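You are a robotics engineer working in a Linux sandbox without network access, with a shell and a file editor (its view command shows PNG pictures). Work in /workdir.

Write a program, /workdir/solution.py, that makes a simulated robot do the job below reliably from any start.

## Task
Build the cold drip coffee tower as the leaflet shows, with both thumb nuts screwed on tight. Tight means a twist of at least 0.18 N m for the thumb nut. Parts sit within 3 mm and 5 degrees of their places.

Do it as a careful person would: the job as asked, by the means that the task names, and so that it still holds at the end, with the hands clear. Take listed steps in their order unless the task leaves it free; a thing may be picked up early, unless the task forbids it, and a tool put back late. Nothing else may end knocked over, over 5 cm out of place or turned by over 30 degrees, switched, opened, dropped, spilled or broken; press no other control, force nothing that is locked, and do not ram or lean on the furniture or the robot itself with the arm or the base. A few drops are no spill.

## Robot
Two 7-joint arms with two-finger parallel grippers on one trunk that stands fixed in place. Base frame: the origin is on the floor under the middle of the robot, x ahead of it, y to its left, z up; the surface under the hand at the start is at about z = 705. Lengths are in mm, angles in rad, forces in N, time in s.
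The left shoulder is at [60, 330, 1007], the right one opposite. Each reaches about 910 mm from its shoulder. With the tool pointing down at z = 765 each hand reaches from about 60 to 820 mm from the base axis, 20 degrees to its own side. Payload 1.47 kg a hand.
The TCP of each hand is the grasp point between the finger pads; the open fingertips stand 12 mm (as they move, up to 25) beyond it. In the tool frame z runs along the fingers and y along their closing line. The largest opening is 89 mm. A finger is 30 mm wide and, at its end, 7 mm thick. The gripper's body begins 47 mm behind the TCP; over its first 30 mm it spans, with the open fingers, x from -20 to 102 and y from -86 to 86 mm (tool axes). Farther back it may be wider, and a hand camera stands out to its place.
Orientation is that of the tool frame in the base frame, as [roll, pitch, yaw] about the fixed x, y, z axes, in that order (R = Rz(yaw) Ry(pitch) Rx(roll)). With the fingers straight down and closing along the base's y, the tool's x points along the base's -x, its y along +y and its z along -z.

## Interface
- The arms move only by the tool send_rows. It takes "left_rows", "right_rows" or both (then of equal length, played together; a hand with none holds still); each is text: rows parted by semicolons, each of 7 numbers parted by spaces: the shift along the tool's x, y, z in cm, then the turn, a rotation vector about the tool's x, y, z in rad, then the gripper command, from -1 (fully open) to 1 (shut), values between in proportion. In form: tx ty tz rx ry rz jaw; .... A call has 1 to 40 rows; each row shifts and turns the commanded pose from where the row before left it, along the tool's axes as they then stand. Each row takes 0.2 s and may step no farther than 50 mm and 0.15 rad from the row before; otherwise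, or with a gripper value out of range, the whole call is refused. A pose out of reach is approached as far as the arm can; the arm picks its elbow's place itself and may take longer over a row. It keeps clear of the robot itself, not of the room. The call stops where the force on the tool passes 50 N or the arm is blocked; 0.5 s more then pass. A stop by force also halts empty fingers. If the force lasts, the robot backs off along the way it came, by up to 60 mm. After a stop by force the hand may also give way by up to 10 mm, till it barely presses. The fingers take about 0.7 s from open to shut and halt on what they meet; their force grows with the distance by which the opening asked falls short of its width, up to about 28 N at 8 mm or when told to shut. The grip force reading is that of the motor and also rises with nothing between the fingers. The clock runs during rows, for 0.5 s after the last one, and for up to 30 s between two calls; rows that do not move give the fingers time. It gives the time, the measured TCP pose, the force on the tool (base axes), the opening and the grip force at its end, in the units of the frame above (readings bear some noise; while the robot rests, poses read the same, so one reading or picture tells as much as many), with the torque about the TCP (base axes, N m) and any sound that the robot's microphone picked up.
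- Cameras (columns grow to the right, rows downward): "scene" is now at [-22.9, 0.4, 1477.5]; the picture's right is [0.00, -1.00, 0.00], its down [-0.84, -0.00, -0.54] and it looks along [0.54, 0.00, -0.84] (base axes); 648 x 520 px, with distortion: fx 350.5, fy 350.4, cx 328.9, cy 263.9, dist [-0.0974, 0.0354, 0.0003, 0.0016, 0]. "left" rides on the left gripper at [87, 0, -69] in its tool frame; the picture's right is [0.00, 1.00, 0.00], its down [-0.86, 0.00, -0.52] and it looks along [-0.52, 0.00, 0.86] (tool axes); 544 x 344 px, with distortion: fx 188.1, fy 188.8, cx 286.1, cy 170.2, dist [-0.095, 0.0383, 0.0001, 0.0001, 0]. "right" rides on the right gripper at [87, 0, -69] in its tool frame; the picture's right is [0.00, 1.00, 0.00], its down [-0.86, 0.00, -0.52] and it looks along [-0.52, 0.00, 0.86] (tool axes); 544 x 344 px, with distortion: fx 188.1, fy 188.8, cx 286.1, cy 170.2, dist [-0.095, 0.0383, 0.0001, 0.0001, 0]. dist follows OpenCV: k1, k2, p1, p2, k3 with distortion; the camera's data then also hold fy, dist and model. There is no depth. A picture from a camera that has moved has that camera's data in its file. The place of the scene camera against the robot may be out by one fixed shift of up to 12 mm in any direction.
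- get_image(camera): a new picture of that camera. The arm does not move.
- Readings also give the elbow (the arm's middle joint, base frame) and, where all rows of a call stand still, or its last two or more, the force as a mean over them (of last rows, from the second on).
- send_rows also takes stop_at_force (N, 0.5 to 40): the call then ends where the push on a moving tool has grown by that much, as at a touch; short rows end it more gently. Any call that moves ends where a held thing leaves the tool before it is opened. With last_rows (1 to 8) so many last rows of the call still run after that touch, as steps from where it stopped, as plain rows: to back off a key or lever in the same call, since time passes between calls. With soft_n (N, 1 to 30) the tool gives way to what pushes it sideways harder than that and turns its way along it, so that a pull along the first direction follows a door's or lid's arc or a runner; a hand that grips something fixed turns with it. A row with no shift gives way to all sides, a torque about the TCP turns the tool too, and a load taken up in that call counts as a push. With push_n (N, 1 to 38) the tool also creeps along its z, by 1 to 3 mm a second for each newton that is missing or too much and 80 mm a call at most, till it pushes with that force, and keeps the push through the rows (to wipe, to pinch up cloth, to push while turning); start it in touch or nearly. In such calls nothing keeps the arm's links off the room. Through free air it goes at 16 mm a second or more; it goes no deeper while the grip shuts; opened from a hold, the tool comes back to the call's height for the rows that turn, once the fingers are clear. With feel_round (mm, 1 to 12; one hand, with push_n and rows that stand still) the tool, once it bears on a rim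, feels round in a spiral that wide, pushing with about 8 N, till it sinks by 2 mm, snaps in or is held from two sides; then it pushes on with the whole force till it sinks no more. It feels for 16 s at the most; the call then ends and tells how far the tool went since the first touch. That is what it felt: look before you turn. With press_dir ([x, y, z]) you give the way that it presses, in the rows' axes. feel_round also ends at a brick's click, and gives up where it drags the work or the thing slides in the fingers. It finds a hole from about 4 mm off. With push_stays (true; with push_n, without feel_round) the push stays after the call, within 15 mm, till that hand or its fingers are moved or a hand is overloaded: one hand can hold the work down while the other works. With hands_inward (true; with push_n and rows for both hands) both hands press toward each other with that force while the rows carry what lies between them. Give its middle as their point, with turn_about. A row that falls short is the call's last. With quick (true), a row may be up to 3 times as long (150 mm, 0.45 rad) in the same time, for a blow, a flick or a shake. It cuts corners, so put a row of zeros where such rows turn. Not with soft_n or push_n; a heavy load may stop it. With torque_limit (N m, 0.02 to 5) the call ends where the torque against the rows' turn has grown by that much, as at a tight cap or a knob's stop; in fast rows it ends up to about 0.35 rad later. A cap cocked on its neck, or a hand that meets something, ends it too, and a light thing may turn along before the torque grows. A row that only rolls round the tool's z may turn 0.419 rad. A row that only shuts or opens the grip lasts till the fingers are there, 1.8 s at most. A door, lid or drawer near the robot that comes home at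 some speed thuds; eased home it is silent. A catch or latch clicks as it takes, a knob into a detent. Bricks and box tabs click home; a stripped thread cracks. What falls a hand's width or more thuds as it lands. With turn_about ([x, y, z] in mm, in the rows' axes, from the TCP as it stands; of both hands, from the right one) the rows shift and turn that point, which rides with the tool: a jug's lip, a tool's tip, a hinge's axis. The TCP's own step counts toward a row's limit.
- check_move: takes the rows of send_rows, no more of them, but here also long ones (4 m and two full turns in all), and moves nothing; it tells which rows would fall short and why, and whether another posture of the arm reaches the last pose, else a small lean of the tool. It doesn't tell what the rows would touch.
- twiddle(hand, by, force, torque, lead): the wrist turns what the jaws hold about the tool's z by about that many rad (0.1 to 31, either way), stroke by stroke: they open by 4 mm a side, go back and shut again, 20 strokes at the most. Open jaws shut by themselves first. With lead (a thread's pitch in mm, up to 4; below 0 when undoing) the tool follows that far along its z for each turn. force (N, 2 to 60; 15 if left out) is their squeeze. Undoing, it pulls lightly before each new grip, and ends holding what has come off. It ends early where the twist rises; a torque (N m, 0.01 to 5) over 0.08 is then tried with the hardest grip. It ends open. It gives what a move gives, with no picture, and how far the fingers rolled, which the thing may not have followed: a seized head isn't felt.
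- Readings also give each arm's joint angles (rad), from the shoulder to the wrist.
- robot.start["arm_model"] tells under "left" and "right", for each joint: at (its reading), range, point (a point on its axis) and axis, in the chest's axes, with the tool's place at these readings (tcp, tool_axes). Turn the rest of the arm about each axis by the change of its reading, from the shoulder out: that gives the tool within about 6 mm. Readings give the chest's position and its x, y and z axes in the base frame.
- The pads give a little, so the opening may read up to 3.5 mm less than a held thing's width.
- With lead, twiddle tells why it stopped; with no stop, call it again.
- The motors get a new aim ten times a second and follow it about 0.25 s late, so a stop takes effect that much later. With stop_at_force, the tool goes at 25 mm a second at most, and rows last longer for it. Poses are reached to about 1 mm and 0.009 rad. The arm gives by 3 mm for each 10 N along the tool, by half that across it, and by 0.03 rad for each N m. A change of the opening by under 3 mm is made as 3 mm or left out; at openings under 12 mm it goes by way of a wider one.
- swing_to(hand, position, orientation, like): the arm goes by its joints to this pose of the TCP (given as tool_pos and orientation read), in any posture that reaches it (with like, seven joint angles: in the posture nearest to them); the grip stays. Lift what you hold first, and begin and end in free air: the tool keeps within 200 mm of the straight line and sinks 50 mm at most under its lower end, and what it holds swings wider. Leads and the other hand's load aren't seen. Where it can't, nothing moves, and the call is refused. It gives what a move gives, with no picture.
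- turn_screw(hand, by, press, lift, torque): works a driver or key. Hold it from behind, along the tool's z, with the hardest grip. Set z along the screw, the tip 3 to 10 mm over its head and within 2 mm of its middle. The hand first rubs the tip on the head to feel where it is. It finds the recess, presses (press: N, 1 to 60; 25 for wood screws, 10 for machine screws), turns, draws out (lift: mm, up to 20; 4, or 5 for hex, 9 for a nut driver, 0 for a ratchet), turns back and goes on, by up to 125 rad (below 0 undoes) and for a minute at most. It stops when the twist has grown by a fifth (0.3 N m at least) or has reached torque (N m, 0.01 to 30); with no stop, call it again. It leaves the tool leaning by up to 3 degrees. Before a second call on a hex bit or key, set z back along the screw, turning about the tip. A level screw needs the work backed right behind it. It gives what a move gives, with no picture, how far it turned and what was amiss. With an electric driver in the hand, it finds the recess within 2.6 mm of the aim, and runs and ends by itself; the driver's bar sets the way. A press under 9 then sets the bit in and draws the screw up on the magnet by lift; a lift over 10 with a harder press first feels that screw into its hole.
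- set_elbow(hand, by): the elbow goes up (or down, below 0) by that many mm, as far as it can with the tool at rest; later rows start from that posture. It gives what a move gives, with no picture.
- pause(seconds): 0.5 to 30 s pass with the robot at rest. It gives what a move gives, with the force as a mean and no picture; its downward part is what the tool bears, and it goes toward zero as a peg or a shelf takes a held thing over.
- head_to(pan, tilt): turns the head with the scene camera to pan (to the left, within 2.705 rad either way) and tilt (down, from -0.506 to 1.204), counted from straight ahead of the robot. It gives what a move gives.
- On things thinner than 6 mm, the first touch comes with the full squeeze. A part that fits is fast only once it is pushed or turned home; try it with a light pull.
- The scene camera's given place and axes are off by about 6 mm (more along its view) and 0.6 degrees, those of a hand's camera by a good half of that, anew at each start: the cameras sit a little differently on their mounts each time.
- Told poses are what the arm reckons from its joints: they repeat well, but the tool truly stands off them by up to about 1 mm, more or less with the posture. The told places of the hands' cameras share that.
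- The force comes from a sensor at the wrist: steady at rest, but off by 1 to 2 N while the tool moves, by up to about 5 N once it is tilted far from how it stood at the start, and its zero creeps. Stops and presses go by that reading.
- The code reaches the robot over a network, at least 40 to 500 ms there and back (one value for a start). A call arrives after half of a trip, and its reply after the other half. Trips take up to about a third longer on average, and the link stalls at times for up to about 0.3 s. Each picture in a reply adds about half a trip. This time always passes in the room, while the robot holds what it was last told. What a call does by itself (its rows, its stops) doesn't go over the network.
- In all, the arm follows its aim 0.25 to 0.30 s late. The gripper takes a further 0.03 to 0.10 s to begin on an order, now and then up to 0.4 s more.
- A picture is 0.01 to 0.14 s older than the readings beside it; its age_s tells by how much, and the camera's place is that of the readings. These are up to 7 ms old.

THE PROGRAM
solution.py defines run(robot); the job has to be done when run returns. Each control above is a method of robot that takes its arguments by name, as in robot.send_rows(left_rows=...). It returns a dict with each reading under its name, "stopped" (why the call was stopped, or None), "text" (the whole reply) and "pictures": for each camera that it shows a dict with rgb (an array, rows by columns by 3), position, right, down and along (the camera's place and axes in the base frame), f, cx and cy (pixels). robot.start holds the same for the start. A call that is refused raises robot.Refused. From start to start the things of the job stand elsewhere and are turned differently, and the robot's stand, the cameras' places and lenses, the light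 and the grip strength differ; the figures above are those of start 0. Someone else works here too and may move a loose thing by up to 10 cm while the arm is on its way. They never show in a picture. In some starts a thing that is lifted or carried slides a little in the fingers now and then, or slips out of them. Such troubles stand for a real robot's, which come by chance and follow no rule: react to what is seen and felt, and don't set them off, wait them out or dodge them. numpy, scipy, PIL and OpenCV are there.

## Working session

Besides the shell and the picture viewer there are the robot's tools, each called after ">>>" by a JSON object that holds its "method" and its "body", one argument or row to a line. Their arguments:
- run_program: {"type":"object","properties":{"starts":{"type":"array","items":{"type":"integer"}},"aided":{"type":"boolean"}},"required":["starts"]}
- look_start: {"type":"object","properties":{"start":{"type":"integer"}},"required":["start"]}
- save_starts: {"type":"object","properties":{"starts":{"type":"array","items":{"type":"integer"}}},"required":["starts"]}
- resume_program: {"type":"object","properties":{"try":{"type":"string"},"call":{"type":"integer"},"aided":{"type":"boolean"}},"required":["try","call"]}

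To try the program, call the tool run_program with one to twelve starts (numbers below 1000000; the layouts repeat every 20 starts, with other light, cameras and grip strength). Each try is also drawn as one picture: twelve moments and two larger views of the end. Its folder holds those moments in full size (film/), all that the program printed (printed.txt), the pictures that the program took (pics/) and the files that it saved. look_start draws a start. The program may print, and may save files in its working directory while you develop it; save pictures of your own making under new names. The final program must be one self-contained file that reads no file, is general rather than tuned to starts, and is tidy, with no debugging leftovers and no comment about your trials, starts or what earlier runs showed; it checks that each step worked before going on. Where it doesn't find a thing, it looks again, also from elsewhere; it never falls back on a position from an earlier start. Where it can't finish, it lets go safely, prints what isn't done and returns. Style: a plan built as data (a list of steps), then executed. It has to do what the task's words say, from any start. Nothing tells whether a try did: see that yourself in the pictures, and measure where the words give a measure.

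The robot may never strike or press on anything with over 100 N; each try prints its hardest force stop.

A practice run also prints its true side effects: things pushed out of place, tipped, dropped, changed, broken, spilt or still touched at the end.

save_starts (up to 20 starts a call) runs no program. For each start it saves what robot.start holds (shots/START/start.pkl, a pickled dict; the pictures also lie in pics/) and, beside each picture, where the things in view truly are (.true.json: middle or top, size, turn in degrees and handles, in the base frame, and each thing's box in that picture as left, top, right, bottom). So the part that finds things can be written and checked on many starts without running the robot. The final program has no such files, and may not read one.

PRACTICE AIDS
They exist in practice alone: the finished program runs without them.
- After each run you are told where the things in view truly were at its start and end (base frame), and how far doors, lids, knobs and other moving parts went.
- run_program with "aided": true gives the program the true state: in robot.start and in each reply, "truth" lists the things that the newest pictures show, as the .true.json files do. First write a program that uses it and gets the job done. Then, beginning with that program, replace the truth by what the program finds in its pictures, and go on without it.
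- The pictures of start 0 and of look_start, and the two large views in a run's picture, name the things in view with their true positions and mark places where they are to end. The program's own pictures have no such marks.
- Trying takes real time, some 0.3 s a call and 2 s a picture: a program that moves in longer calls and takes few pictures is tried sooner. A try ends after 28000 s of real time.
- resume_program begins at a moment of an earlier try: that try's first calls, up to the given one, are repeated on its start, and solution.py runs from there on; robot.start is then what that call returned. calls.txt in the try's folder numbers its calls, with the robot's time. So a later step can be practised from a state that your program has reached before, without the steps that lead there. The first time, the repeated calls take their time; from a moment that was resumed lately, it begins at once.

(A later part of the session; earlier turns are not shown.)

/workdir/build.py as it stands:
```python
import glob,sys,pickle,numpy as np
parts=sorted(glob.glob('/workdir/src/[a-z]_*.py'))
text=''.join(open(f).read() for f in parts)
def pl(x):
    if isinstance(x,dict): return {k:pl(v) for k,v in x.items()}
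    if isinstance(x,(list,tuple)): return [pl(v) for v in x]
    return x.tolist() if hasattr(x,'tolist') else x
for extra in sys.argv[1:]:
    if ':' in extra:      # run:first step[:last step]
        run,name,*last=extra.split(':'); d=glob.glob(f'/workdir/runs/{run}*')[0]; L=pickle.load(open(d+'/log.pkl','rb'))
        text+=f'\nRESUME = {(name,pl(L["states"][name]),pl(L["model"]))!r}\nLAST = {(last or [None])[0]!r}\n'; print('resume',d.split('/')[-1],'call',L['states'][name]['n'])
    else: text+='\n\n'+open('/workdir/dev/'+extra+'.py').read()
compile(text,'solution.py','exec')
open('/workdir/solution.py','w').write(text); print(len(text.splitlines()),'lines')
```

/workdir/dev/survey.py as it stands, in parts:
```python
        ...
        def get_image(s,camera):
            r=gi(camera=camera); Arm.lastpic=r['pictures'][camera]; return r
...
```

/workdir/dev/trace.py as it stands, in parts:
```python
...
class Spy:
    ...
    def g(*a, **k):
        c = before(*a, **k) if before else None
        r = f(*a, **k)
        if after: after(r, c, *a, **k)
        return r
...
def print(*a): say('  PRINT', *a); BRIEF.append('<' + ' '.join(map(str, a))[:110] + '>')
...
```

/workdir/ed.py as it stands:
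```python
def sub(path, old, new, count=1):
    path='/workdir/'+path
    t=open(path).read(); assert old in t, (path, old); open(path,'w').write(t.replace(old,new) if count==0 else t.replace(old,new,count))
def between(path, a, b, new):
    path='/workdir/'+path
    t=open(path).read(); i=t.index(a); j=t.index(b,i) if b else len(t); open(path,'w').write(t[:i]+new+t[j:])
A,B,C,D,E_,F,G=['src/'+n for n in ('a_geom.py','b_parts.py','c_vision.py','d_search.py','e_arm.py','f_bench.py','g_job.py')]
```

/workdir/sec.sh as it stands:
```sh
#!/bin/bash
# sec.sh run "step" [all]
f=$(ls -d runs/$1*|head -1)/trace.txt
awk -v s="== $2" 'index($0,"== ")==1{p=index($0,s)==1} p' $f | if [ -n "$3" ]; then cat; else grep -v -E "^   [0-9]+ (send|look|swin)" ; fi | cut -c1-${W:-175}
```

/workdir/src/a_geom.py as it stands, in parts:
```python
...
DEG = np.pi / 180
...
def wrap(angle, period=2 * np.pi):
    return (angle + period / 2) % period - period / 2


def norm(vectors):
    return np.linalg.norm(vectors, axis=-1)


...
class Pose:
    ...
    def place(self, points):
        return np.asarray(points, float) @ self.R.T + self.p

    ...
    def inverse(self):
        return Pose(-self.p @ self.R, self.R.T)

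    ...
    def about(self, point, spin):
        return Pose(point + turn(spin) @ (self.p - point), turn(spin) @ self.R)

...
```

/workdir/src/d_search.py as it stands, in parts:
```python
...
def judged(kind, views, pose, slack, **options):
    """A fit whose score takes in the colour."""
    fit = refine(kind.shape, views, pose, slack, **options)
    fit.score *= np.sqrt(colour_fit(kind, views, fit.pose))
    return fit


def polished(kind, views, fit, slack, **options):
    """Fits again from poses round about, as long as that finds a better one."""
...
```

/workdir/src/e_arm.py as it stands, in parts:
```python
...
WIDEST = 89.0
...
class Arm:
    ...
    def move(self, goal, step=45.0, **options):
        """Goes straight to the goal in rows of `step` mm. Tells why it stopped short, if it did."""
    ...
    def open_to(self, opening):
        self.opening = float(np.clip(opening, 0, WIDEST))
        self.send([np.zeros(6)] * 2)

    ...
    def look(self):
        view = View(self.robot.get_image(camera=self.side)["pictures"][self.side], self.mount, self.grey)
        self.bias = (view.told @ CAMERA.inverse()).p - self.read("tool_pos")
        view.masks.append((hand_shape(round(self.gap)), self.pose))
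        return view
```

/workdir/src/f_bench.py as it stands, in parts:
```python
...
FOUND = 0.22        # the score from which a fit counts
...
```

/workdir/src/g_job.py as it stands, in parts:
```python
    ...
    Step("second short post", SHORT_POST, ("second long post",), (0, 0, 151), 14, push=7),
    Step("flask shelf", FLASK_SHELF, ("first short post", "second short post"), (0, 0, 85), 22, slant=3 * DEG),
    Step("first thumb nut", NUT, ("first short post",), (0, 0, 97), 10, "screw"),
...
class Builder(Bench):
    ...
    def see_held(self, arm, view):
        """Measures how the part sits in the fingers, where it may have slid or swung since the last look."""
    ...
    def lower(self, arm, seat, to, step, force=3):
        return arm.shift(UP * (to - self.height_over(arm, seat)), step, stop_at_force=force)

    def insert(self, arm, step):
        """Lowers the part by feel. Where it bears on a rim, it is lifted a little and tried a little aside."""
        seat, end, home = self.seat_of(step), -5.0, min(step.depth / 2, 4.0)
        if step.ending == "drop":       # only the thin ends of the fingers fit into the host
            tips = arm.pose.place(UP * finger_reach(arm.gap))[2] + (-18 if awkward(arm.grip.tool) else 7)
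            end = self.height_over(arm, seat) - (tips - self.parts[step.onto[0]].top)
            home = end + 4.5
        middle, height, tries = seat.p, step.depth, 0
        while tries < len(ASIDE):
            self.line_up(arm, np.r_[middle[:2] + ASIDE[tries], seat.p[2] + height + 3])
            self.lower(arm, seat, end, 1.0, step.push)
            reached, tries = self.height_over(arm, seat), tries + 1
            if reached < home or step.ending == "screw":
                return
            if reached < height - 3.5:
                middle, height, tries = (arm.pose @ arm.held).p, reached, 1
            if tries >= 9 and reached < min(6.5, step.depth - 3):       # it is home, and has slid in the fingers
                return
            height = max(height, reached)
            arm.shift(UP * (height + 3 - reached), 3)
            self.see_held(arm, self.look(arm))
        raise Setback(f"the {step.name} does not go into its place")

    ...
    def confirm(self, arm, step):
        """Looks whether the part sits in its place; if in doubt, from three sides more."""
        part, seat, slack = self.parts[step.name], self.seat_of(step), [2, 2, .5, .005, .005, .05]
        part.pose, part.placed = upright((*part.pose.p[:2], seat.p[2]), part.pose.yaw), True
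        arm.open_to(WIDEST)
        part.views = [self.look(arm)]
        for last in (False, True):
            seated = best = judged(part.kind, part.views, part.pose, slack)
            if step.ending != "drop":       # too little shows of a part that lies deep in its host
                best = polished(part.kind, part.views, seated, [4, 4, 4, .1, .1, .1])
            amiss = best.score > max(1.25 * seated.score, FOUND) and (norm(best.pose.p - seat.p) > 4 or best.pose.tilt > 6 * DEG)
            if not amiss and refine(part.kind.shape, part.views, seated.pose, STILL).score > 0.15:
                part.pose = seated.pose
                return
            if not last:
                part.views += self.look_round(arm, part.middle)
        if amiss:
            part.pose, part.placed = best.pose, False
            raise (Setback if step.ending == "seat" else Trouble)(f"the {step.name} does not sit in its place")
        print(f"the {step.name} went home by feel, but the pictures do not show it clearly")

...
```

```bash
cd /workdir && ./sec.sh 027_start107 "flask shelf" all | tail -32; ./sec.sh 027_start109 "first long post" | tail -32
```

```text
   333 send r [ 458.2 -288.5 1019.6] F[ 0.2  0.  -0.4] T[-10.  20.  20.] gap 31.9 j6 1.2 el 1303   
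   334 send r [ 477.    69.3 1039.1] F[-0.2  0.1 -0.8] T[ 10. -20.  10.] gap 31.9 j6 1.5 el 1249   
   335 look
  held d [0. 0. 0.] [0. 0. 0.] is [ 470.3   13.7 1016.1] y82.9 t[0.5 3.2] 0.73 0.74  true [0.6 2.  0.9] 3
  seat d [-0.  -0.  -0.1] [470.5  13.5 950.1] y83.2 t[0. 0.] ['[462.2 -55.8 865.4] y85.2 t[0.  0.2]', '[478.7  82.3 864.9] y82.9 t[-0.1  0.1]']
   336 send r [ 477.2   69.4 1039.4] F[-0.2  0.3 -0.5] T[-30. -30.  20.] gap 31.9 j6 1.5 el 1249   
   337 send r [ 476.9   68.9 1015.6] F[ 0.1  0.4 -0.6] T[-30.  10.  20.] gap 31.9 j6 1.4 el 1252   
   338 look
  held d [0. 0. 0.] [0. 0. 0.] is [470.4  13.7 991.9] y83.3 t[-0.   2.7] 0.75 0.78  true [0.6 2.  1.1] 2
  seat d [-0.  0. -0.] [470.5  13.5 950.1] y83.3 t[0. 0.] ['[462.2 -55.9 865.4] y85.2 t[0.  0.2]', '[478.5  82.4 864.9] y83.3 t[0.1 0.1]']
   339 send r [ 476.9   69.2 1015.3] F[ 0.2  0.3 -0.5] T[-20.  30.  10.] gap 31.9 j6 1.5 el 1250   
   340 send r [ 477.7   69.  1006.6] F[-0.1  0.1 -0.4] T[ 10. -20.  20.] gap 31.9 j6 1.4 el 1249   
   341 look
  held d [0. 0. 0.] [0. 0. 0.] is [471.5  13.8 983.6] y83.4 t[0.6 3.1] 0.77 0.78  true [0.4 1.9 0.4] 3
  seat d [-0. -0. -0.] [470.4  13.5 950.1] y83.3 t[0. 0.] ['[462.2 -55.9 865.4] y85.2 t[0.  0.2]', '[478.4  82.4 864.8] y83.0 t[0.1 0.1]']
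   342 send r [476.4  69.2 998.1] F[ 0.2  0.1 -0.1] T[20. 30. 10.] gap 31.9 j6 1.4 el 1250 {'stop_at_force': 3}  
  lined up, off [-0.3  0.5  0. ]
   343 send r [476.4  70.3 977.4] F[0.3 0.3 0.4] T[10. 60. 10.] gap 31.9 j6 1.4 el 1248 {'stop_at_force': 3.0} stopped in row 25 (right hand): the force on the tool changed by
  lowered to 4.3 for -5.0 STOP
   344 send r [476.2  70.2 980.2] F[ 0.1  0.3 -0.5] T[-30.  10.  20.] gap 31.9 j6 1.4 el 1249   
   345 look
  held d [0. 0. 0.] [0. 0. 0.] is [470.1  14.5 956.9] y83.4 t[0.6 3.1] 0.83 0.84  true [-0.1  1.2  0.1] 3
   346 send r [475.1  71.  980.7] F[ 0.1  0.3 -0.3] T[-50.  10.  20.] gap 31.9 j6 1.4 el 1249 {'stop_at_force': 3}  
  lined up, off [-0.3  0.2 -0. ]
   347 send r [475.7  70.8 977.2] F[0.  0.2 0.7] T[40.  0. 20.] gap 31.9 j6 1.4 el 1249 {'stop_at_force': 3.0} stopped in row 8 (right hand): the force on the tool changed by 
  lowered to 3.8 for -5.0 STOP
   348 send r [475.3  70.1 976.8] F[ 0.5 -0.1  0.4] T[-110.   90.   20.] gap 31.9 j6 1.3 el 1255 {'stop_at_force': 3.0}  
   349 send r [475.3  70.1 976.8] F[0.2 0.1 0.1] T[-20.  20.  10.] gap 42.0 j6 1.3 el 1255   
   350 send r [ 475.2   69.5 1021.2] F[ 0.4  0.1 -0.4] T[-20.  50.  10.] gap 42.0 j6 1.4 el 1257   
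   351 send r [ 475.3   69.4 1021.1] F[ 0.4  0.1 -0.2] T[-10.  60.  20.] gap 88.9 j6 1.4 el 1257   
   352 look
  placed [469.9  14.1 950.4] y83.4 t[-0.1  0.1] off [-0.6  0.7  0.3] [0.35] true [0.2 0.9 0.6] 0
  stays True [0.44] 0.25
  track first long post moved [ 0.2  0.1 -0. ] [ 662.1 -359.3  710.1] y-86.5 t[-0.2 -0.1] true [-0.9  0.5 -0.3] 0
  stays True [0.47] 0.19
  track first long post moved [ 0.1  0.  -0.2] [ 662.2 -359.3  709.9] y-86.3 t[-0.1 -0.2] true [-1.   0.5 -0.2] 0
  track first long post moved [ 0.  -0.1 -0.1] [ 662.3 -359.3  709.8] y-86.7 t[-0.2 -0.1] true [-1.   0.5 -0. ] 0
  held d [0. 0. 0.] [0. 0. 0.] is [ 571.6 -162.2  774.6] y-3.2 t[-0.1  0.2] 0.79 0.8  true [-0.4  0.9  1.2] 0
  seat d [ 0.2 -0.1  0. ] [ 571.8 -161.4  715.7] y86.7 t[0. 0.] 
  held d [0. 0. 0.] [0. 0. 0.] is [ 571.8 -161.   750.1] y-3.2 t[-0.  -0.3] 0.76 0.76  true [0.3 0.5 0.7] 0
  seat d [ 0.2 -0.1 -0.1] [ 571.9 -161.5  715.7] y86.7 t[0. 0.] 
  held d [0. 0. 0.] [0. 0. 0.] is [ 572.4 -161.6  737.3] y-3.7 t[-0.1  0.1] 0.72 0.73  true [-0.2  0.4  1.5] 0
  seat d [ 0.2 -0.1 -0.2] [ 572.2 -161.6  715.5] y86.7 t[0. 0.] 
  lined up, off [ 0.4 -0.1 -0. ]
  lowered to 12.7 for -5.0 STOP
  held d [0. 0. 0.] [0. 0. 0.] is [ 572.6 -161.8  732.5] y-3.7 t[-0.1  0.1] 0.68 0.7  true [-0.5  0.6  1.3] 0
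  lined up, off [ 0.4 -0.4 -0.4]
  lowered to 10.6 for -5.0 STOP
  held d [0. 0. 0.] [0. 0. 0.] is [ 571.4 -161.9  733.1] y-3.7 t[-0.1  0.1] 0.69 0.7  true [-0.3  0.7  0.7] 0
  lined up, off [ 0.3 -0.3 -0.8]
  lowered to 11.8 for -5.0 STOP
  held d [0. 0. 0.] [0. 0. 0.] is [ 572.6 -163.1  733. ] y-3.7 t[-0.1  0.1] 0.69 0.7  true [-0.4  1.   0.8] 0
  lined up, off [ 0.2 -0.4 -0.4]
  lowered to 11.3 for -5.0 STOP
  held d [0. 0. 0.] [0. 0. 0.] is [ 572.4 -161.   733.2] y-3.7 t[-0.1  0.1] 0.7 0.7  true [-0.2  0.8  0.6] 0
  lined up, off [ 0.2 -0.3 -0.6]
  lowered to 13.1 for -5.0 STOP
  held d [0. 0. 0.] [0. 0. 0.] is [ 573.6 -161.6  731.7] y-3.7 t[-0.1  0.1] 0.72 0.72  true [-0.5  0.4  1.1] 0
  lined up, off [ 0.2 -0.1  0.7]
  lowered to 11.2 for -5.0 STOP
  held d [0. 0. 0.] [0. 0. 0.] is [ 571.5 -162.6  732.4] y-3.8 t[-0.1  0.1] 0.71 0.71  true [-0.3  0.4  1.4] 0
  lined up, off [ 0.4 -0.   0.4]
  lowered to -1.2 for -5.0 STOP
  placed [ 571.2 -161.2  715. ] y-3.1 t[ 0.2 -0.2] off [-0.9  0.3 -0.5] [0.49] true [-0.5  0.5 -0.2] 0
```

```bash
cd /workdir && ./sec.sh 027_start111 "flask shelf" all | sed -n '20,75p' | cut -c1-150; ./sec.sh 027_start111 "flask shelf" | grep -n -E "PRINT|lowered|SLID|pick|seat d|placed" | awk '{ if ($2=="lowered") printf "%s ", $4; else print "\n" $0 }' | cut -c1-400
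```

```text
   342 send r [ 550.4 -409.  1035.5] F[ 0.4  0.6 -0.5] T[-100.   60.    0.] gap 32.0 j6 1.3 el 1297   
   343 send r [ 570.6  -42.5 1041.1] F[ 0.4 -0.1 -0.3] T[40. 60.  0.] gap 32.0 j6 1.5 el 1243   
   344 look
  held d [-0.   0.7 -4.3] [3.9 0.3 0.1] is [ 574.3  -95.5 1011.8] y93.3 t[-0.  -0.8] 0.45 0.72 SLID true [-0.3 -0.4  0.2] 1
  seat d [0. 0. 0.] [573.1 -96.3 950.8] y93.5 t[0. 0.] ['[ 577.3 -167.1  865.5] y94.4 t[0.1 0.2]', '[568.5 -26.1 866. ] y92.3 t[0.1 0.2]']
   345 send r [ 568.3  -42.  1040.5] F[ 0.3  0.  -0.5] T[ 40.  50. -10.] gap 32.0 j6 1.6 el 1239   
   346 send r [ 568.1  -41.2 1019. ] F[ 0.2  0.  -0.5] T[20. 40.  0.] gap 32.0 j6 1.5 el 1240   
   347 look
  held d [0. 0. 0.] [0. 0. 0.] is [572.5 -96.3 993.6] y93.7 t[-0.3  2.9] 0.7 0.7  true [-0.5 -0.   0.4] 3
  seat d [0. 0. 0.] [573.1 -96.2 950.8] y93.5 t[0. 0.] ['[ 577.2 -167.2  865.5] y94.4 t[0.1 0.3]', '[568.5 -26.1 866.2] y92.2 t[0.2 0.3]']
   348 send r [ 569.4  -41.3 1019.1] F[ 0.3  0.  -0.4] T[40. 60.  0.] gap 32.0 j6 1.5 el 1236   
   349 send r [ 569.4  -41.  1009.6] F[ 0.4 -0.1 -0.6] T[40. 60.  0.] gap 32.0 j6 1.5 el 1235   
   350 look
  held d [0. 0. 0.] [0. 0. 0.] is [573.7 -95.8 984.4] y93.8 t[0.3 3.3] 0.73 0.74  true [-0.7 -0.5  0.6] 3
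  seat d [0.  0.  0.1] [573.1 -96.2 950.9] y93.5 t[0. 0.] ['[ 577.2 -167.2  865.5] y94.4 t[0.1 0.3]', '[568.6 -26.1 866.3] y92.4 t[0.2 0.3]']
   351 send r [ 568.4  -41.8 1000. ] F[ 0.3  0.1 -0.4] T[30. 40.  0.] gap 32.0 j6 1.5 el 1236 {'stop_at_force': 3}  
  lined up, off [-0.4 -0.4 -1. ]
   352 send r [568.6 -41.3 991.7] F[0.3 0.  0.5] T[ 20.  60. -10.] gap 32.0 j6 1.5 el 1235 {'stop_at_force': 3.0} stopped in row 11 (right hand): the 
  lowered to 15.7 for -5.0 STOP
   353 send r [568.6 -41.4 994.6] F[ 0.5  0.1 -0.3] T[ 0. 90.  0.] gap 32.0 j6 1.5 el 1235   
   354 look
  held d [0. 0. 0.] [0. 0. 0.] is [572.9 -96.3 969.6] y93.8 t[0.2 3.3] 0.75 0.75  true [-0.9 -1.1  0.4] 3
   355 send r [567.7 -41.3 994.3] F[ 0.4  0.1 -0.5] T[ 20.  70. -10.] gap 32.0 j6 1.5 el 1236 {'stop_at_force': 3}  
  lined up, off [ 0.1 -0.1 -0.2]
   356 send r [568.1 -41.3 991.8] F[0.3 0.1 0.1] T[ 30.  30. -10.] gap 32.0 j6 1.5 el 1236 {'stop_at_force': 3.0} stopped in row 7 (right hand): the f
  lowered to 16.0 for -5.0 STOP
   357 send r [567.5 -41.2 994.8] F[ 0.2  0.1 -0.4] T[20. 40.  0.] gap 32.0 j6 1.5 el 1236   
   358 look
  held d [0. 0. 0.] [0. 0. 0.] is [571.7 -96.5 969.6] y93.8 t[0.3 3.3] 0.75 0.75  true [-0.7 -0.8  0.4] 3
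   359 send r [568.4 -42.4 994.3] F[ 0.3 -0.1 -0.4] T[60. 70. 10.] gap 32.0 j6 1.5 el 1236 {'stop_at_force': 3}  
   360 send r [568.8 -41.6 995.8] F[ 0.3 -0.1 -0.4] T[ 50.  70. -10.] gap 32.0 j6 1.5 el 1236 {'stop_at_force': 3}  
  lined up, off [0.1 0.2 0.7]
   361 send r [568.7 -41.1 992. ] F[0.2 0.  0.5] T[30. 60.  0.] gap 32.0 j6 1.5 el 1235 {'stop_at_force': 3.0} stopped in row 8 (right hand): the forc
  lowered to 15.9 for -5.0 STOP
   362 send r [568.6 -41.2 994.7] F[ 0.2 -0.1 -0.6] T[ 40.  40. -10.] gap 32.0 j6 1.5 el 1236   
   363 look
  held d [0. 0. 0.] [0. 0. 0.] is [572.7 -96.2 969.7] y93.8 t[0.3 3.3] 0.76 0.76  true [-0.8 -1.1  0.3] 3
   364 send r [568.7 -41.3 994.8] F[ 0.2 -0.1 -0.4] T[ 50.  40. -20.] gap 32.0 j6 1.5 el 1236 {'stop_at_force': 3}  
   365 send r [568.6 -40.1 994.7] F[ 0.3  0.  -0.3] T[ 30.  60. -10.] gap 32.0 j6 1.5 el 1235 {'stop_at_force': 3}  
  lined up, off [-0.2 -0.  -0.1]
   366 send r [568.5 -40.2 982.4] F[ 0.3  0.  -0.4] T[ 10.  50. -10.] gap 32.0 j6 1.5 el 1234 {'stop_at_force': 3.0} stopped in row 15 (right hand): t
  lowered to 7.0 for -5.0 STOP
   367 send r [568.4 -40.3 985.8] F[ 0.5 -0.2 -0.5] T[50. 80.  0.] gap 32.0 j6 1.5 el 1236   
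   368 look
  held d [ 0.1 -0.3  4.3] [-4.  -0.2  0.1] is [572.9 -95.5 964.7] y93.8 t[-0.1  7.2] 0.48 0.79 SLID true [ 0.1 -0.2  0.3] 7
   369 send r [567.6 -40.2 982.6] F[0.5 0.  1.3] T[-160.   60.   10.] gap 32.0 j6 1.4 el 1236 {'stop_at_force': 3}  
  lined up, off [ 0.6 -0.1  1. ]
   370 send r [568.1 -39.7 981.9] F[ 0.6 -0.1  0.4] T[50. 60.  0.] gap 32.0 j6 1.4 el 1236 {'stop_at_force': 3.0} stopped in row 4 (right hand): the f
  lowered to 10.3 for -5.0 STOP
   371 send r [567.2 -40.1 985.1] F[ 0.3 -0.1 -0.3] T[40. 50.  0.] gap 32.0 j6 1.4 el 1236   
   372 look
  held d [0. 0. 0.] [0. 0. 0.] is [571.4 -95.1 964. ] y93.8 t[0.1 7. ] 0.76 0.77  true [-0.4 -0.6  1. ] 7
   373 send r [568.6 -41.2 985. ] F[ 0.5  0.1 -0.3] T[10. 90.  0.] gap 32.0 j6 1.5 el 1235 {'stop_at_force': 3}  
  lined up, off [ 0.2  0.1 -0.3]
   374 send r [569.  -40.5 981.8] F[0.3 0.  0.7] T[ 60.  60. -10.] gap 32.0 j6 1.4 el 1235 {'stop_at_force': 3.0} stopped in row 8 (right hand): the f
  lowered to 9.8 for -5.0 STOP

2:  pick flask shelf right grip 0 [ 549.4 -356.   716.8] y-89.1 t[ 0.3 -0.2] tilt 0

8:  held d [-0.   0.7 -4.3] [3.9 0.3 0.1] is [ 574.3  -95.5 1011.8] y93.3 t[-0.  -0.8] 0.45 0.72 SLID true [-0.3 -0.4  0.2] 1

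9:  seat d [0. 0. 0.] [573.1 -96.3 950.8] y93.5 t[0. 0.] ['[ 577.3 -167.1  865.5] y94.4 t[0.1 0.2]', '[568.5 -26.1 866. ] y92.3 t[0.1 0.2]']

11:  seat d [0. 0. 0.] [573.1 -96.2 950.8] y93.5 t[0. 0.] ['[ 577.2 -167.2  865.5] y94.4 t[0.1 0.3]', '[568.5 -26.1 866.2] y92.2 t[0.2 0.3]']

13:  seat d [0.  0.  0.1] [573.1 -96.2 950.9] y93.5 t[0. 0.] ['[ 577.2 -167.2  865.5] y94.4 t[0.1 0.3]', '[568.6 -26.1 866.3] y92.4 t[0.2 0.3]']
15.7 16.0 15.9 7.0 
25:  held d [ 0.1 -0.3  4.3] [-4.  -0.2  0.1] is [572.9 -95.5 964.7] y93.8 t[-0.1  7.2] 0.48 0.79 SLID true [ 0.1 -0.2  0.3] 7
10.3 9.8 10.8 10.5 
37:  held d [0.1 0.1 0.7] [-0.5  0.   0.1] is [573.7 -94.8 965.1] y93.8 t[-0.2  7.9] 0.73 0.81 SLID true [ 0.3 -0.  -0.1] 8
11.1 11.3 10.9 11.1 11.1 11.4 10.9 11.7 10.4 11.0 10.7 11.4 10.8 11.0 10.5 10.7 11.0 11.1 13.0 10.9 11.4 11.3 11.7 11.0 11.2 11.2 11.5 11.2 10.9 14.5 10.9 10.8 10.8 10.9 10.4 10.2 10.9 11.0 10.6 10.7 10.8 10.6 10.8 11.2 10.5 11.0 10.8 10.9 10.5 10.5 10.2 10.8 11.0 11.1 10.5 11.0 10.6 11.4 10.3 10.7 10.5 10.7 10.6 10.6 10.9 10.6 11.2 
239:  PRINT flask shelf: the flask shelf does not go into its place

241:  seat d [-0.  -0.1  0.1] [573.1 -96.4 950.9] y93.5 t[0. 0.] ['[ 577.2 -167.2  865.5] y94.4 t[0.1 0.3]', '[568.6 -26.3 866.4] y92.8 t[0.2 0.3]']

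243:  seat d [-0.1 -0.1  0. ] [573.  -96.5 950.9] y93.6 t[0. 0.] ['[ 577.2 -167.2  865.5] y94.4 t[0.1 0.3]', '[568.2 -26.6 866.4] y93.4 t[0.3 0.2]']

245:  seat d [-0.  -0.1  0. ] [573.  -96.6 950.9] y93.6 t[0. 0.] ['[ 577.2 -167.2  865.5] y94.4 t[0.1 0.3]', '[568.  -26.8 866.4] y93.6 t[0.4 0.3]']
4.4 
248:  held d [-0. -0.  1.] [-1. -0. -0.] is [572.7 -97.3 959.5] y93.9 t[-0.2  4.3] 0.55 0.77 SLID true [-0.7 -0.2  0.5] 4
5.2 6.1 5.7 5.5 5.9 5.4 6.2 5.4 
272:  placed [572.3 -96.6 955.5] y93.8 t[0. 2.] off [-0.7  0.   4.5] [0.37] true [ 0.7 -0.6  1.5] 5
```

```bash
cd /workdir && cat > tmp/o1.py <<'EOF'
import glob,re,numpy as np,collections
D=collections.defaultdict(list)
for f in sorted(glob.glob('runs/02[4-9]*/trace.txt')+glob.glob('runs/0[3-9]*/trace.txt')):
    if '026_' in f: continue
    for l in open(f):
        if l.startswith('=='): name=l[3:l.index(' at call')]
        if l.startswith('  placed'):
            v=[np.array([float(x) for x in g.split()]) for g in re.findall(r'\[([-\d. e]+)\]',l)]
            D[name].append((np.hypot(*v[2][:2]),v[2][2],np.hypot(*v[1]),v[3][0] if len(v)>3 else 0))
for k,v in D.items():
    v=np.array(v); print(f'{k:18s} n{len(v)} xy max {v[:,0].max():.1f} z {v[:,1].min():.1f}..{np.sort(v[:,1])[-3:]} tilt {np.sort(v[:,2])[-2:].round(1)} score min {np.sort(v[:,3])[:2]} med {np.median(v[:,3]):.2f}')
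EOF
python3 tmp/o1.py
```

```text
drip jug           n17 xy max 0.9 z -0.9..[-0.3 -0.3 -0.3] tilt [0.2 0.2] score min [0.63 0.63] med 0.66
jug funnel         n17 xy max 2.1 z -0.4..[0.1 0.1 0.3] tilt [0.1 0.1] score min [0.53 0.53] med 0.56
first long post    n17 xy max 1.2 z -0.7..[-0.1 -0.   0.5] tilt [0.3 0.4] score min [0.37 0.39] med 0.44
second long post   n17 xy max 0.7 z -0.8..[-0.3 -0.2  0.2] tilt [0.3 0.4] score min [0.45 0.49] med 0.54
cup shelf          n13 xy max 1.5 z -0.9..[0.1 0.2 0.2] tilt [0.4 0.4] score min [0.19 0.22] med 0.24
grounds cup        n13 xy max 1.6 z -0.9..[-0.2 -0.1  0.2] tilt [0.2 0.2] score min [0.48 0.51] med 0.54
sieve disc         n13 xy max 2.8 z -0.1..[-0.  0. -0.] tilt [0.1 0.1] score min [0.04 0.08] med 0.12
cup lid            n13 xy max 1.3 z -0.1..[0.4 0.4 0.8] tilt [0.1 0.1] score min [0.49 0.52] med 0.70
first short post   n12 xy max 1.1 z -0.3..[-0.   0.1  0.1] tilt [0.3 0.3] score min [0.21 0.22] med 0.32
second short post  n12 xy max 1.1 z -0.2..[0.1 0.1 0.1] tilt [0.2 0.3] score min [0.36 0.37] med 0.41
flask shelf        n12 xy max 1.5 z -0.7..[0.6 4.5 5.9] tilt [2. 2.] score min [0.31 0.32] med 0.39
first thumb nut    n12 xy max 1.8 z -0.1..[0.3 0.4 0.4] tilt [0.1 0.1] score min [0.49 0.5 ] med 0.53
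second thumb nut   n12 xy max 1.7 z 0.0..[0.4 0.4 0.4] tilt [0.1 0.1] score min [0.43 0.52] med 0.55
water flask        n12 xy max 1.3 z -5.6..[-0.2 -0.1 -0.1] tilt [0.2 0.3] score min [0.43 0.44] med 0.49
valve needle       n12 xy max 3.2 z -0.4..[ 0. -0. -0.] tilt [0.1 0.2] score min [0.34 0.36] med 0.44
flask lid          n12 xy max 1.4 z -0.6..[-0.1 -0.1 -0.1] tilt [0.1 0.1] score min [0.52 0.54] med 0.57
```

```bash
cd /workdir && cat > tmp/e41.py <<'EOF'
import sys; sys.path.insert(0,'/workdir')
from ed import *
sub(G,'slant=3 * DEG','slant=2 * DEG')
sub(G,'''    def insert(self, arm, step):''','''    def unswing(self, arm, step):
        """A shelf swings in the fingers when its far end is held up. Turns it back about that end."""
        self.see_held(arm, self.look(arm))
        pose = arm.holds.pose
        swung = -np.arcsin(pose.R[2, 0]) - step.slant
        if swung > 0.7 * DEG:
            arm.move(pose.about(pose.place([-70, 0, 0]), pose.R[:, 1] * -swung) @ arm.held.inverse(), 2, stop_at_force=6)

    def insert(self, arm, step):''')
sub(G,'min(step.depth / 2, 4.0)','min(step.depth / 2, 4.0) + 50 * step.slant')
sub(G,'''            self.lower(arm, seat, end, 1.0, step.push)
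''','''            self.lower(arm, seat, end, 1.0, step.push)
            if len(step.onto) > 1:
                self.unswing(arm, step)
''')
between(G,'        arm.open_to(WIDEST)\n        part.views = [self.look(arm)]','            if not amiss and','''
        def astray(fit):
            off = fit.pose.p - seat.p
            return fit.score > FOUND and (norm(off[:2]) > 4.5 or off[2] > 3.5 or fit.pose.tilt > 6 * DEG)

        arm.open_to(WIDEST)
        part.views = [self.look(arm)]
        for last in (False, True):
            seated = best = judged(part.kind, part.views, part.pose, slack)
            if step.ending != "drop":       # too little shows of a part that lies deep in its host
                best = polished(part.kind, part.views, seated, [4, 4, 4, .1, .1, .1])
            amiss = astray(best) and (astray(seated) or best.score > 1.25 * seated.score)
''')
EOF
python3 tmp/e41.py && python3 build.py trace "027_start111:flask shelf:flask shelf"; ./sec.sh 027_start109 "first thumb nut" all | tail -32 | cut -c1-170;  ./sec.sh 027_start107 "first thumb nut" all | tail -24 | cut -c1-170
```

```text
resume 027_start111 call 329
1506 lines
   472 send r [ 573.8 -161.1  995.2] F[ 0.7  0.7 -0.4] T[-110.   90.   20.] gap 34.0 j6 1.3 el 1276   
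   473 send r [ 573.7 -159.8  995.3] F[ 0.8  0.5 -0.5] T[-80. 110.  10.] gap 34.0 j6 1.3 el 1275   
   474 send r [ 573.4 -159.8  995.4] F[ 0.8  0.5 -0.3] T[-100.  140.   10.] gap 26.0 j6 1.3 el 1275   
   475 send r [ 573.2 -160.1  995.2] F[ 0.3 -0.1 -0.4] T[-110.  160.   30.] gap 26.0 j6 1.3 el 1279 {'torque_limit': 0.08}  
   476 send r [ 574.1 -160.   995.1] F[ 0.8  0.3 -0.3] T[-50. 100.  10.] gap 34.0 j6 1.3 el 1279   
   477 send r [ 573.5 -159.6  994.9] F[ 0.5  0.4 -0.5] T[-80.  70.  20.] gap 34.0 j6 1.3 el 1275   
   478 send r [ 573.5 -160.5  994.9] F[ 1.   0.3 -0.7] T[-60. 140.  10.] gap 34.0 j6 1.3 el 1275   
   479 send r [ 573.6 -160.5  995. ] F[ 0.5  0.6 -0.4] T[-80.  80.  20.] gap 26.0 j6 1.3 el 1275   
   480 send r [ 574.  -160.4  994.8] F[ 0.  -0.3 -0.5] T[-120.  140.   60.] gap 26.0 j6 1.2 el 1279 {'torque_limit': 0.08}  
   481 send r [ 573.4 -159.9  994.7] F[ 0.6  0.4 -0.3] T[-80.  80.  10.] gap 34.0 j6 1.2 el 1280   
   482 send r [ 573.4 -160.1  994.9] F[ 0.6  0.4 -0.5] T[-70.  80.  20.] gap 34.0 j6 1.3 el 1275   
   483 send r [ 573.8 -160.1  993.5] F[ 0.7  0.2 -0.4] T[-30. 100.  20.] gap 34.0 j6 1.3 el 1275   
   484 send r [ 573.7 -160.1  993.6] F[ 0.5  0.2 -0.3] T[-10.  90.  30.] gap 25.6 j6 1.3 el 1275   
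   485 send r [ 573.7 -160.1  994.1] F[ 0.8 -0.2  0.4] T[-70. 130. -50.] gap 26.0 j6 1.3 el 1276 {'torque_limit': 0.08} stopped in row 2 (right hand): the torque grew by 
   486 send r [ 573.6 -160.   994.1] F[ 0.7  0.3 -0.8] T[-50. 100.  20.] gap 34.0 j6 1.3 el 1276   
   487 send r [ 573.9 -160.   993.6] F[ 0.6  0.2 -0.5] T[-40.  80.  20.] gap 34.0 j6 1.2 el 1279   
   488 send r [ 574.1 -159.9  993.6] F[ 0.6  0.1 -0.3] T[-30.  70.  20.] gap 34.0 j6 1.2 el 1278   
   489 send r [ 574.  -160.1  993.6] F[ 0.5 -0.5 -0.3] T[-60.  90.  20.] gap 25.6 j6 1.2 el 1278   
   490 send r [ 573.7 -160.3  994.5] F[ 0.5 -0.8  2.1] T[ 20.  90. -30.] gap 26.0 j6 1.2 el 1278   
   491 send r [ 572.8 -160.9  993.6] F[ 0.8 -0.6  1.1] T[-10. 110. -10.] gap 26.0 j6 1.2 el 1278   
   492 send r [ 573.7 -160.5  993.5] F[ 0.5 -1.1  4.8] T[-10.  90. -40.] gap 26.0 j6 1.2 el 1278 {'push_n': 5}  
   493 send r [ 574.3 -159.5  993. ] F[ 0.7 -0.3  1.1] T[-70. 130. -30.] gap 25.6 j6 1.2 el 1278 {'push_n': 5, 'torque_limit': 0.1} stopped in row 4 (right hand): the tor
   494 send r [ 574.3 -159.5  993. ] F[ 0.8  0.3 -0.6] T[-60. 110.  20.] gap 34.0 j6 1.2 el 1278   
   495 send r [ 573.5 -160.2  992.6] F[ 0.6  0.2 -0.6] T[-40.  80.  20.] gap 34.0 j6 1.2 el 1278   
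   496 send r [ 573.8 -160.4  993.3] F[ 0.6  0.3 -0.7] T[-50.  90.  20.] gap 34.0 j6 1.2 el 1277   
   497 send r [ 573.7 -160.3  993.4] F[ 0.8  0.8 -0.4] T[-70. 120.  20.] gap 25.6 j6 1.2 el 1277   
   498 send r [ 573.8 -160.1  993.5] F[ 0.9  0.1 -0.5] T[-110.   80.   20.] gap 26.0 j6 1.3 el 1277 {'torque_limit': 0.25} stopped in row 4 (right hand): the torque grew 
   499 send r [ 573.8 -160.3  993.5] F[ 0.6  0.3 -0.5] T[-60.  90.  20.] gap 35.9 j6 1.3 el 1277   
   500 send r [ 574.2 -160.4 1039. ] F[ 0.7  0.3 -0.5] T[-50. 100.  20.] gap 35.9 j6 1.4 el 1278   
   501 send r [ 574.2 -160.4 1038.9] F[ 0.5  0.3 -0.7] T[-60.  70.  10.] gap 88.8 j6 1.4 el 1278   
   502 look
  placed [ 571.5 -161.6  962.6] y18.5 t[-0.1 -0. ] off [-1.1  0.   0. ] [0.5] true [-0.5  0.6  0.4] 0
   440 send r [462.8 -54.2 994.9] F[-0.5 -0.2  0.3] T[-100.  140.   30.] gap 26.0 j6 1.2 el 1297 {'torque_limit': 0.08}  
   441 send r [463.  -54.1 995.2] F[0.3 0.3 0. ] T[-40.  30.  10.] gap 34.1 j6 1.2 el 1297   
   442 send r [463.3 -53.6 995.3] F[0.2 0.1 0.3] T[-10.  20.  10.] gap 34.1 j6 1.2 el 1297   
   443 send r [463.5 -54.  994.2] F[0.2 0.2 0.1] T[-20.  20.  10.] gap 34.1 j6 1.2 el 1297   
   444 send r [463.4 -53.9 994.2] F[0.1 0.4 0. ] T[-40.  30.  10.] gap 25.5 j6 1.2 el 1297   
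   445 send r [463.3 -54.5 994. ] F[ 0.3 -0.7  0. ] T[-20.  10. -40.] gap 25.5 j6 1.2 el 1297 {'torque_limit': 0.08} stopped in row 11 (right hand): the torque grew by th
   446 send r [463.3 -54.4 994. ] F[ 0.3  0.3 -0.3] T[-40.  30.  10.] gap 34.1 j6 1.2 el 1297   
   447 send r [463.3 -54.4 994. ] F[0.2 0.3 0.1] T[-40.  30.  10.] gap 34.1 j6 1.2 el 1297   
   448 send r [463.1 -53.  993.2] F[0.4 0.3 0.3] T[-40.  50.  10.] gap 34.1 j6 1.2 el 1297   
   449 send r [463.1 -53.2 993.3] F[ 0.1 -0.5  0.5] T[-70.  30.  10.] gap 25.5 j6 1.2 el 1297   
   450 send r [463.4 -53.2 993.4] F[-0.3  0.2  0.6] T[-80. 110.   0.] gap 25.5 j6 1.2 el 1297   
   451 send r [463.1 -53.2 993.3] F[-0.2  0.3 -0.1] T[-20.  10.  10.] gap 25.5 j6 1.2 el 1297   
   452 send r [463.5 -53.1 993.3] F[-0.3 -0.4  4.4] T[-40.  50.   0.] gap 25.5 j6 1.2 el 1297 {'push_n': 5}  
   453 send r [463.8 -53.7 993.1] F[0.1 0.1 0.5] T[-180.   50.   10.] gap 25.5 j6 1.2 el 1297 {'push_n': 5, 'torque_limit': 0.1} stopped in row 8 (right hand): the torque
   454 send r [463.6 -53.7 993.1] F[0.4 0.5 0.1] T[-70.  50.  10.] gap 34.1 j6 1.2 el 1297   
   455 send r [463.5 -53.6 993.2] F[0.  0.4 0.1] T[-60. -10.   0.] gap 34.1 j6 1.2 el 1297   
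   456 send r [463.6 -53.6 993.2] F[0.1 0.4 0.5] T[-50.  10.  10.] gap 34.1 j6 1.2 el 1297   
   457 send r [463.6 -53.6 993.3] F[0.3 0.2 0.5] T[-30.  30.  10.] gap 25.5 j6 1.2 el 1297   
   458 send r [463.7 -53.8 994.1] F[ 0.2 -0.1  0.9] T[-80.  30.  50.] gap 25.5 j6 1.2 el 1297 {'torque_limit': 0.25} stopped in row 4 (right hand): the torque grew by the
   459 send r [463.7 -53.8 994.1] F[0.1 0.2 0.2] T[-30.  20.  10.] gap 36.1 j6 1.2 el 1297   
   460 send r [ 463.8  -53.8 1039.2] F[ 0.2  0.4 -0.2] T[-50.  30.  10.] gap 36.1 j6 1.3 el 1298   
   461 send r [ 463.8  -53.8 1039. ] F[0.3 0.5 0.2] T[-70.  30.  10.] gap 88.9 j6 1.3 el 1298   
   462 look
  placed [462.4 -55.9 962.7] y15.6 t[ 0. -0.] off [-0.9 -1.6  0.4] [0.57] true [-0.4  0.9  0.3] 0
```

>>> {"method": "resume_program", "body": {
  "try": "027_start111",
  "call": 329,
  "aided": true
}}

```text
start 111: the program ran to its end; ended at 647 s after 40 calls; force stops 0; side effects: none; picture: runs/028_start111/film.png
truly, at the start (base frame, mm): tower base middle [572.0, -97.0, 717.0], turned -87.0 degrees; long post middle [629.0, -291.0, 792.0], turned -89.0 degrees; short post middle [631.0, -431.0, 762.0], turned -89.0 degrees; long post middle [630.0, -361.0, 792.0], turned -89.0 degrees; short post middle [633.0, -501.0, 762.0], turned -89.0 degrees; drip jug middle [610.0, 94.0, 749.0], turned -87.0 degrees; jug funnel middle [427.0, 92.0, 719.0], turned -87.0 degrees; cup shelf middle [436.0, -350.0, 723.0], turned 79.0 degrees; grounds cup middle [609.0, 196.0, 741.0], turned -87.0 degrees; sieve disc middle [510.0, 241.0, 734.0], turned -87.0 degrees; cup lid middle [422.0, 187.0, 719.0], turned -87.0 degrees; flask shelf middle [550.0, -357.0, 723.0], turned -89.0 degrees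; water flask middle [600.0, 298.0, 761.0], turned -87.0 degrees; valve needle middle [517.0, 143.0, 775.0], turned -87.0 degrees; flask lid middle [418.0, 282.0, 719.0], turned -87.0 degrees; thumb nut middle [467.0, -498.0, 718.0], turned -89.0 degrees
truly, at the end (base frame, mm): tower base middle [572.0, -97.0, 717.0], turned -87.0 degrees; long post middle [568.0, -27.0, 797.0], turned 4.0 degrees; short post middle [577.0, -167.0, 919.0], turned 94.0 degrees; long post middle [577.0, -167.0, 797.0], turned 3.0 degrees; short post middle [568.0, -28.0, 919.0], turned 4.0 degrees; drip jug middle [572.0, -96.0, 763.0], turned -101.0 degrees; jug funnel middle [572.0, -95.0, 806.0], turned -96.0 degrees; cup shelf middle [573.0, -98.0, 860.0], turned 94.0 degrees; grounds cup middle [573.0, -97.0, 868.0], turned -48.0 degrees; sieve disc middle [574.0, -97.0, 865.0], turned -105.0 degrees; cup lid middle [574.0, -96.0, 903.0], turned -99.0 degrees; flask shelf middle [573.0, -97.0, 957.0], turned 94.0 degrees; water flask middle [600.0, 298.0, 761.0], turned -87.0 degrees; valve needle middle [517.0, 143.0, 775.0], turned -87.0 degrees; flask lid middle [418.0, 282.0, 719.0], turned -87.0 degrees; thumb nut middle [467.0, -498.0, 718.0], turned -89.0 degrees
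flask shelf 1.3 x2 slid slid, <The tower is built.>
```

```bash
cd /workdir; ./sec.sh 028_start111 "flask shelf" | tail -16; cat > dev/twist.py <<'EOF'

_roll = Arm.roll
def _roll2(arm, by, step, **o):
    r = _roll(arm, by, step, **o)
    if abs(step) != 0.4 and (r or step != 0.25):
        arm.robot.get_image(camera='scene')
        T = arm.robot.truth or []
        y = lambda n: [round(wrap(t['yaw'] - [b for b in T if b['name'] == 'tower base'][0]['yaw'], 90), 1) for t in T if t['name'] == n and abs(t['centre'][1] - arm.pose.p[1]) < 20]
        BRIEF.append(f"\n roll {by:.2f} {r} yaw {arm.pose.yaw:.2f} long {y('long post')} short {y('short post')} nut {[(t['centre'][2], t['yaw']) for t in T if t['name'] == 'thumb nut' and t['centre'][2] > 900]}")
    return r
Arm.roll = _roll2
EOF
python3 build.py trace twist "027_start109:first thumb nut:second thumb nut"
```

```text
  track flask shelf moved [-0.   0.1  0. ] [ 549.3 -355.3  716.4] y-89.2 t[-0.6 -0.1] true [ 0.7 -1.7  0.6] 0
  held d [ 0.   0.4 -4.5] [4.  0.3 0.1] is [ 574.9  -96.6 1012.7] y93.5 t[-0.  -2.2] 0.48 0.69 SLID true [-0.9 -0.2  1.3] 2
  seat d [ 0.1 -0.1  0. ] [573.1 -96.4 950.8] y93.5 t[0. 0.] ['[ 577.3 -167.   865.5] y94.3 t[0.1 0.2]', '[568.6 -26.3 866. ] y92.8 t[0.2 0.2]']
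  held d [0. 0. 0.] [0. 0. 0.] is [572.3 -95.8 992.6] y93.3 t[0.2 2.1] 0.67 0.68  true [-0.3  0.6  0.4] 2
  seat d [-0.   0.1  0. ] [573.1 -96.3 950.8] y93.5 t[0. 0.] ['[ 577.3 -167.   865.5] y94.3 t[0.1 0.2]', '[568.4 -26.1 866.1] y92.8 t[0.3 0.2]']
  held d [0. 0. 0.] [0. 0. 0.] is [573.7 -96.8 983.2] y93.4 t[-0.3  2.1] 0.71 0.71  true [-0.7  0.5  0.8] 2
  seat d [0. 0. 0.] [573.2 -96.3 950.8] y93.5 t[0. 0.] ['[ 577.3 -167.   865.5] y94.3 t[0.1 0.2]', '[568.4 -26.  866.2] y92.8 t[0.3 0.1]']
  lined up, off [0.1 0.1 0.2]
  lowered to 6.0 for -5.0 STOP
  held d [-0.  -0.1  1. ] [-1.2 -0.1  0.1] is [573.1 -97.1 957.5] y93.4 t[-0.4  3.4] 0.52 0.73 SLID true [-0.1  0.7  1.5] 3
  held d [0. 0. 0.] [0. 0. 0.] is [573.8 -97.1 962.2] y93.8 t[-0.6  1.6] 0.75 0.75  true [-0.7  0.9  0.8] 2
  lined up, off [-0.1 -0.3  0.2]
  lowered to 1.3 for -5.0 STOP
  held d [0. 0. 0.] [0. 0. 0.] is [573.  -95.9 952. ] y93.8 t[-0.5  1.6] 0.71 0.73  true [0.1 0.7 1. ] 2
  placed [573.  -96.4 950.3] y93.8 t[-0.  0.] off [-0.1 -0.1 -0.5] [0.38] true [-0.  -0.6  0.7] 0
  PRINT The tower is built.
resume 027_start109 call 386
1519 lines
```

>>> {"method": "resume_program", "body": {
  "try": "027_start109",
  "call": 386,
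  "aided": true
}}

```text
start 109: the program ran to its end; ended at 1149 s after 234 calls; force stops 0; side effects: none; picture: runs/029_start109/film.png
truly, at the start (base frame, mm): tower base middle [575.0, -91.0, 717.0], turned -93.0 degrees; long post middle [657.0, -289.0, 792.0], turned -87.0 degrees; short post middle [664.0, -429.0, 762.0], turned -87.0 degrees; long post middle [661.0, -359.0, 792.0], turned -87.0 degrees; short post middle [667.0, -499.0, 762.0], turned -87.0 degrees; drip jug middle [661.0, 97.0, 749.0], turned -88.0 degrees; jug funnel middle [478.0, 99.0, 719.0], turned -88.0 degrees; cup shelf middle [389.0, -181.0, 711.0], turned 99.0 degrees; grounds cup middle [662.0, 200.0, 741.0], turned -88.0 degrees; sieve disc middle [564.0, 247.0, 734.0], turned -88.0 degrees; cup lid middle [475.0, 194.0, 719.0], turned -88.0 degrees; flask shelf middle [581.0, -358.0, 723.0], turned -87.0 degrees; water flask middle [655.0, 301.0, 761.0], turned -88.0 degrees; valve needle middle [569.0, 148.0, 775.0], turned -88.0 degrees; flask lid middle [473.0, 289.0, 719.0], turned -88.0 degrees; thumb nut middle [502.0, -502.0, 718.0], turned -87.0 degrees
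truly, at the end (base frame, mm): tower base middle [575.0, -91.0, 717.0], turned -93.0 degrees; long post middle [579.0, -21.0, 797.0], turned -4.0 degrees; short post middle [580.0, -21.0, 919.0], turned -4.0 degrees; long post middle [571.0, -161.0, 797.0], turned -4.0 degrees; short post middle [570.0, -161.0, 919.0], turned 85.0 degrees; drip jug middle [576.0, -91.0, 763.0], turned -90.0 degrees; jug funnel middle [575.0, -90.0, 806.0], turned -89.0 degrees; cup shelf middle [575.0, -91.0, 860.0], turned 86.0 degrees; grounds cup middle [575.0, -92.0, 868.0], turned -165.0 degrees; sieve disc middle [576.0, -92.0, 865.0], turned -111.0 degrees; cup lid middle [576.0, -92.0, 903.0], turned -99.0 degrees; flask shelf middle [576.0, -91.0, 957.0], turned 86.0 degrees; water flask middle [655.0, 301.0, 761.0], turned -88.0 degrees; valve needle middle [569.0, 148.0, 775.0], turned -88.0 degrees; flask lid middle [473.0, 289.0, 719.0], turned -88.0 degrees; thumb nut middle [570.0, -161.0, 972.0], turned -74.0 degrees

 roll 2.60 True yaw -1.30 long [-3.0] short [-7.0] nut [(972.0, -72.0)], 
 roll -0.80 False yaw 0.50 long [-2.0] short [1.0] nut [(972.0, -25.0)], 
 roll 0.05 False yaw 0.45 long [-2.0] short [-1.0] nut [(972.0, -28.0)], 
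 roll 1.30 True yaw -0.26 long [-2.0] short [-1.0] nut [(972.0, -68.0)], 
 roll 1.00 True yaw 0.29 long [-3.0] short [-7.0] nut [(972.0, -78.0)], 0.25/17, 
 roll 2.60 True yaw -1.25 long [-2.0] short [-5.0] nut [(972.0, -71.0)], 
 roll -0.80 False yaw 0.50 long [-2.0] short [2.0] nut [(972.0, -73.0)], 
 roll 0.05 False yaw 0.45 long [-2.0] short [-1.0] nut [(972.0, -73.0)], 
 roll 1.30 True yaw -0.19 long [0.0] short [1.0] nut [(972.0, -71.0)], 
 roll 1.00 True yaw 0.38 long [-1.0] short [-2.0] nut [(972.0, -74.0)], 0.25/17, <The tower is built.>
```

```bash
cd /workdir && cat dev/lab.py dev/x.py | head -60; grep -n "torque_limit': 0.1}\|torque_limit': 0.25}" runs/029_start109/trace.txt | cut -c1-160; sed -n '1,3p;500,506p' runs/029_start109/calls.txt | cut -c1-200
```

```text
np.set_printoptions(precision=1, suppress=True, linewidth=200)
class Lab:
    def __init__(s, robot):
        s.robot = robot
        s.a = a = Arm.__new__(Arm); a.robot, a.side, a.reply, a.bias, a.holds, a.opening = robot, 'right', robot.start, np.zeros(3), None, 0.0
        s.p0 = a.pose.p; s.out = []
    def truth(s, tag, stop=None, look=True):
        a = s.a
        T = s.robot.get_image(camera='scene').get('truth', []) if look else []
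        if look and len([t for t in T if abs(t['centre'][1] - s.p0[1]) < 10]) < 3: T += s.robot.get_image(camera='right').get('truth', [])
        T = {(t['name'][:5]): ([int(c) for c in t['centre']], int(t['yaw']), t['tilt']) for t in T if abs(t['centre'][1] - s.p0[1]) < 10}
        s.out.append(f'{tag} {a.pose.p} hd {a.pose.yaw / DEG:.1f} F{a.force} Tz {a.read("ft_torque")[2]:.2f} g{a.read("grip_force")} {(stop or "")[15:70]} {[v for k, v in sorted(T.items())]}')
    def roll(s, by, step=0.3, **k):
        n = int(np.ceil(abs(by) / step))
        return s.a.send([[0, 0, 0, 0, 0, by / n]] * n + [np.zeros(6)], **k)
    def regrip(s, z, heading=1.3):
        a = s.a; a.open_to(34); s.roll(-(heading - a.pose.yaw), 0.41)
        a.move(Pose((*s.p0[:2], z), tool_axes(heading))); a.open_to(0)
    def twiddle(s, **k):
        s.a.reply = r = s.robot.twiddle(hand='right', **k)
        s.out.append('   ' + str(k) + ' | '.join(l for l in r['text'].splitlines() if not l.startswith(('left', 'right', 'chest', 'head', 'clock'))))
def run(robot):
    lab = Lab(robot)
    try: experiment(lab, lab.a)
    finally: open('lab.txt', 'w').write('\n'.join(lab.out) + '\n')
def experiment(L, a):
    z = L.p0[2] - 1; turned = 0
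    for k in range(20):
        if k: L.regrip(max(z - turned * 1.25 / 2 / np.pi, 993))
        h = a.pose.yaw
        s = L.roll(h + 1.3, 0.3, torque_limit=0.08); turned += h - a.pose.yaw
        if s: break
    L.truth(f'roll {k}', s)
    def peek(tag):
        a.open_to(34); L.truth(tag + ' open'); a.open_to(0)
    for push, back in ((8, .7), (5, .7), (3, .7), (8, .55), (12, .7)):
        L.regrip(995, 0.0)
        L.roll(-back, 0.1); L.truth('back')
        a.send([np.zeros(6)] * 5, push_n=push); L.truth('push', look=False)
        s = L.roll(1.2, 0.1, push_n=push, torque_limit=0.1); L.truth(f'push {push}', s); peek('')
        if push == 12:
            L.regrip(995, 0.4)
            s = L.roll(0.8, 0.08, torque_limit=0.25); L.truth('tight', s); peek('')
    a.open_to(34)
118:   492 send r [ 573.4 -161.7  993. ] F[0.5 0.  0. ] T[-90. 130.  10.] gap 25.6 j6 1.2 el 1280 {'push_n': 5, 'torque_limit': 0.1} stopped in row 9 (right han
123:   498 send r [ 571.8 -160.5  994. ] F[ 1.  -0.1 -0.1] T[-120.  110.   70.] gap 26.0 j6 1.2 el 1279 {'torque_limit': 0.25} stopped in row 4 (right hand): th
244:   607 send r [579.8 -20.7 993.3] F[ 0.6 -0.4  0.4] T[ 40. 160. -60.] gap 25.6 j6 1.3 el 1243 {'push_n': 5, 'torque_limit': 0.1} stopped in row 9 (right han
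249:   613 send r [578.6 -20.1 993.5] F[ 0.5 -1.   0. ] T[200. 200.  40.] gap 26.0 j6 1.4 el 1241 {'torque_limit': 0.25} stopped in row 3 (right hand): the torq
1 3.6 s swing_to
2 7.2 s swing_to
3 7.5 s get_image
500 916.3 s send_rows
501 918.3 s send_rows
502 919.9 s send_rows
503 920.3 s get_image
504 923.8 s send_rows
505 925.6 s send_rows
506 927.3 s send_rows
```

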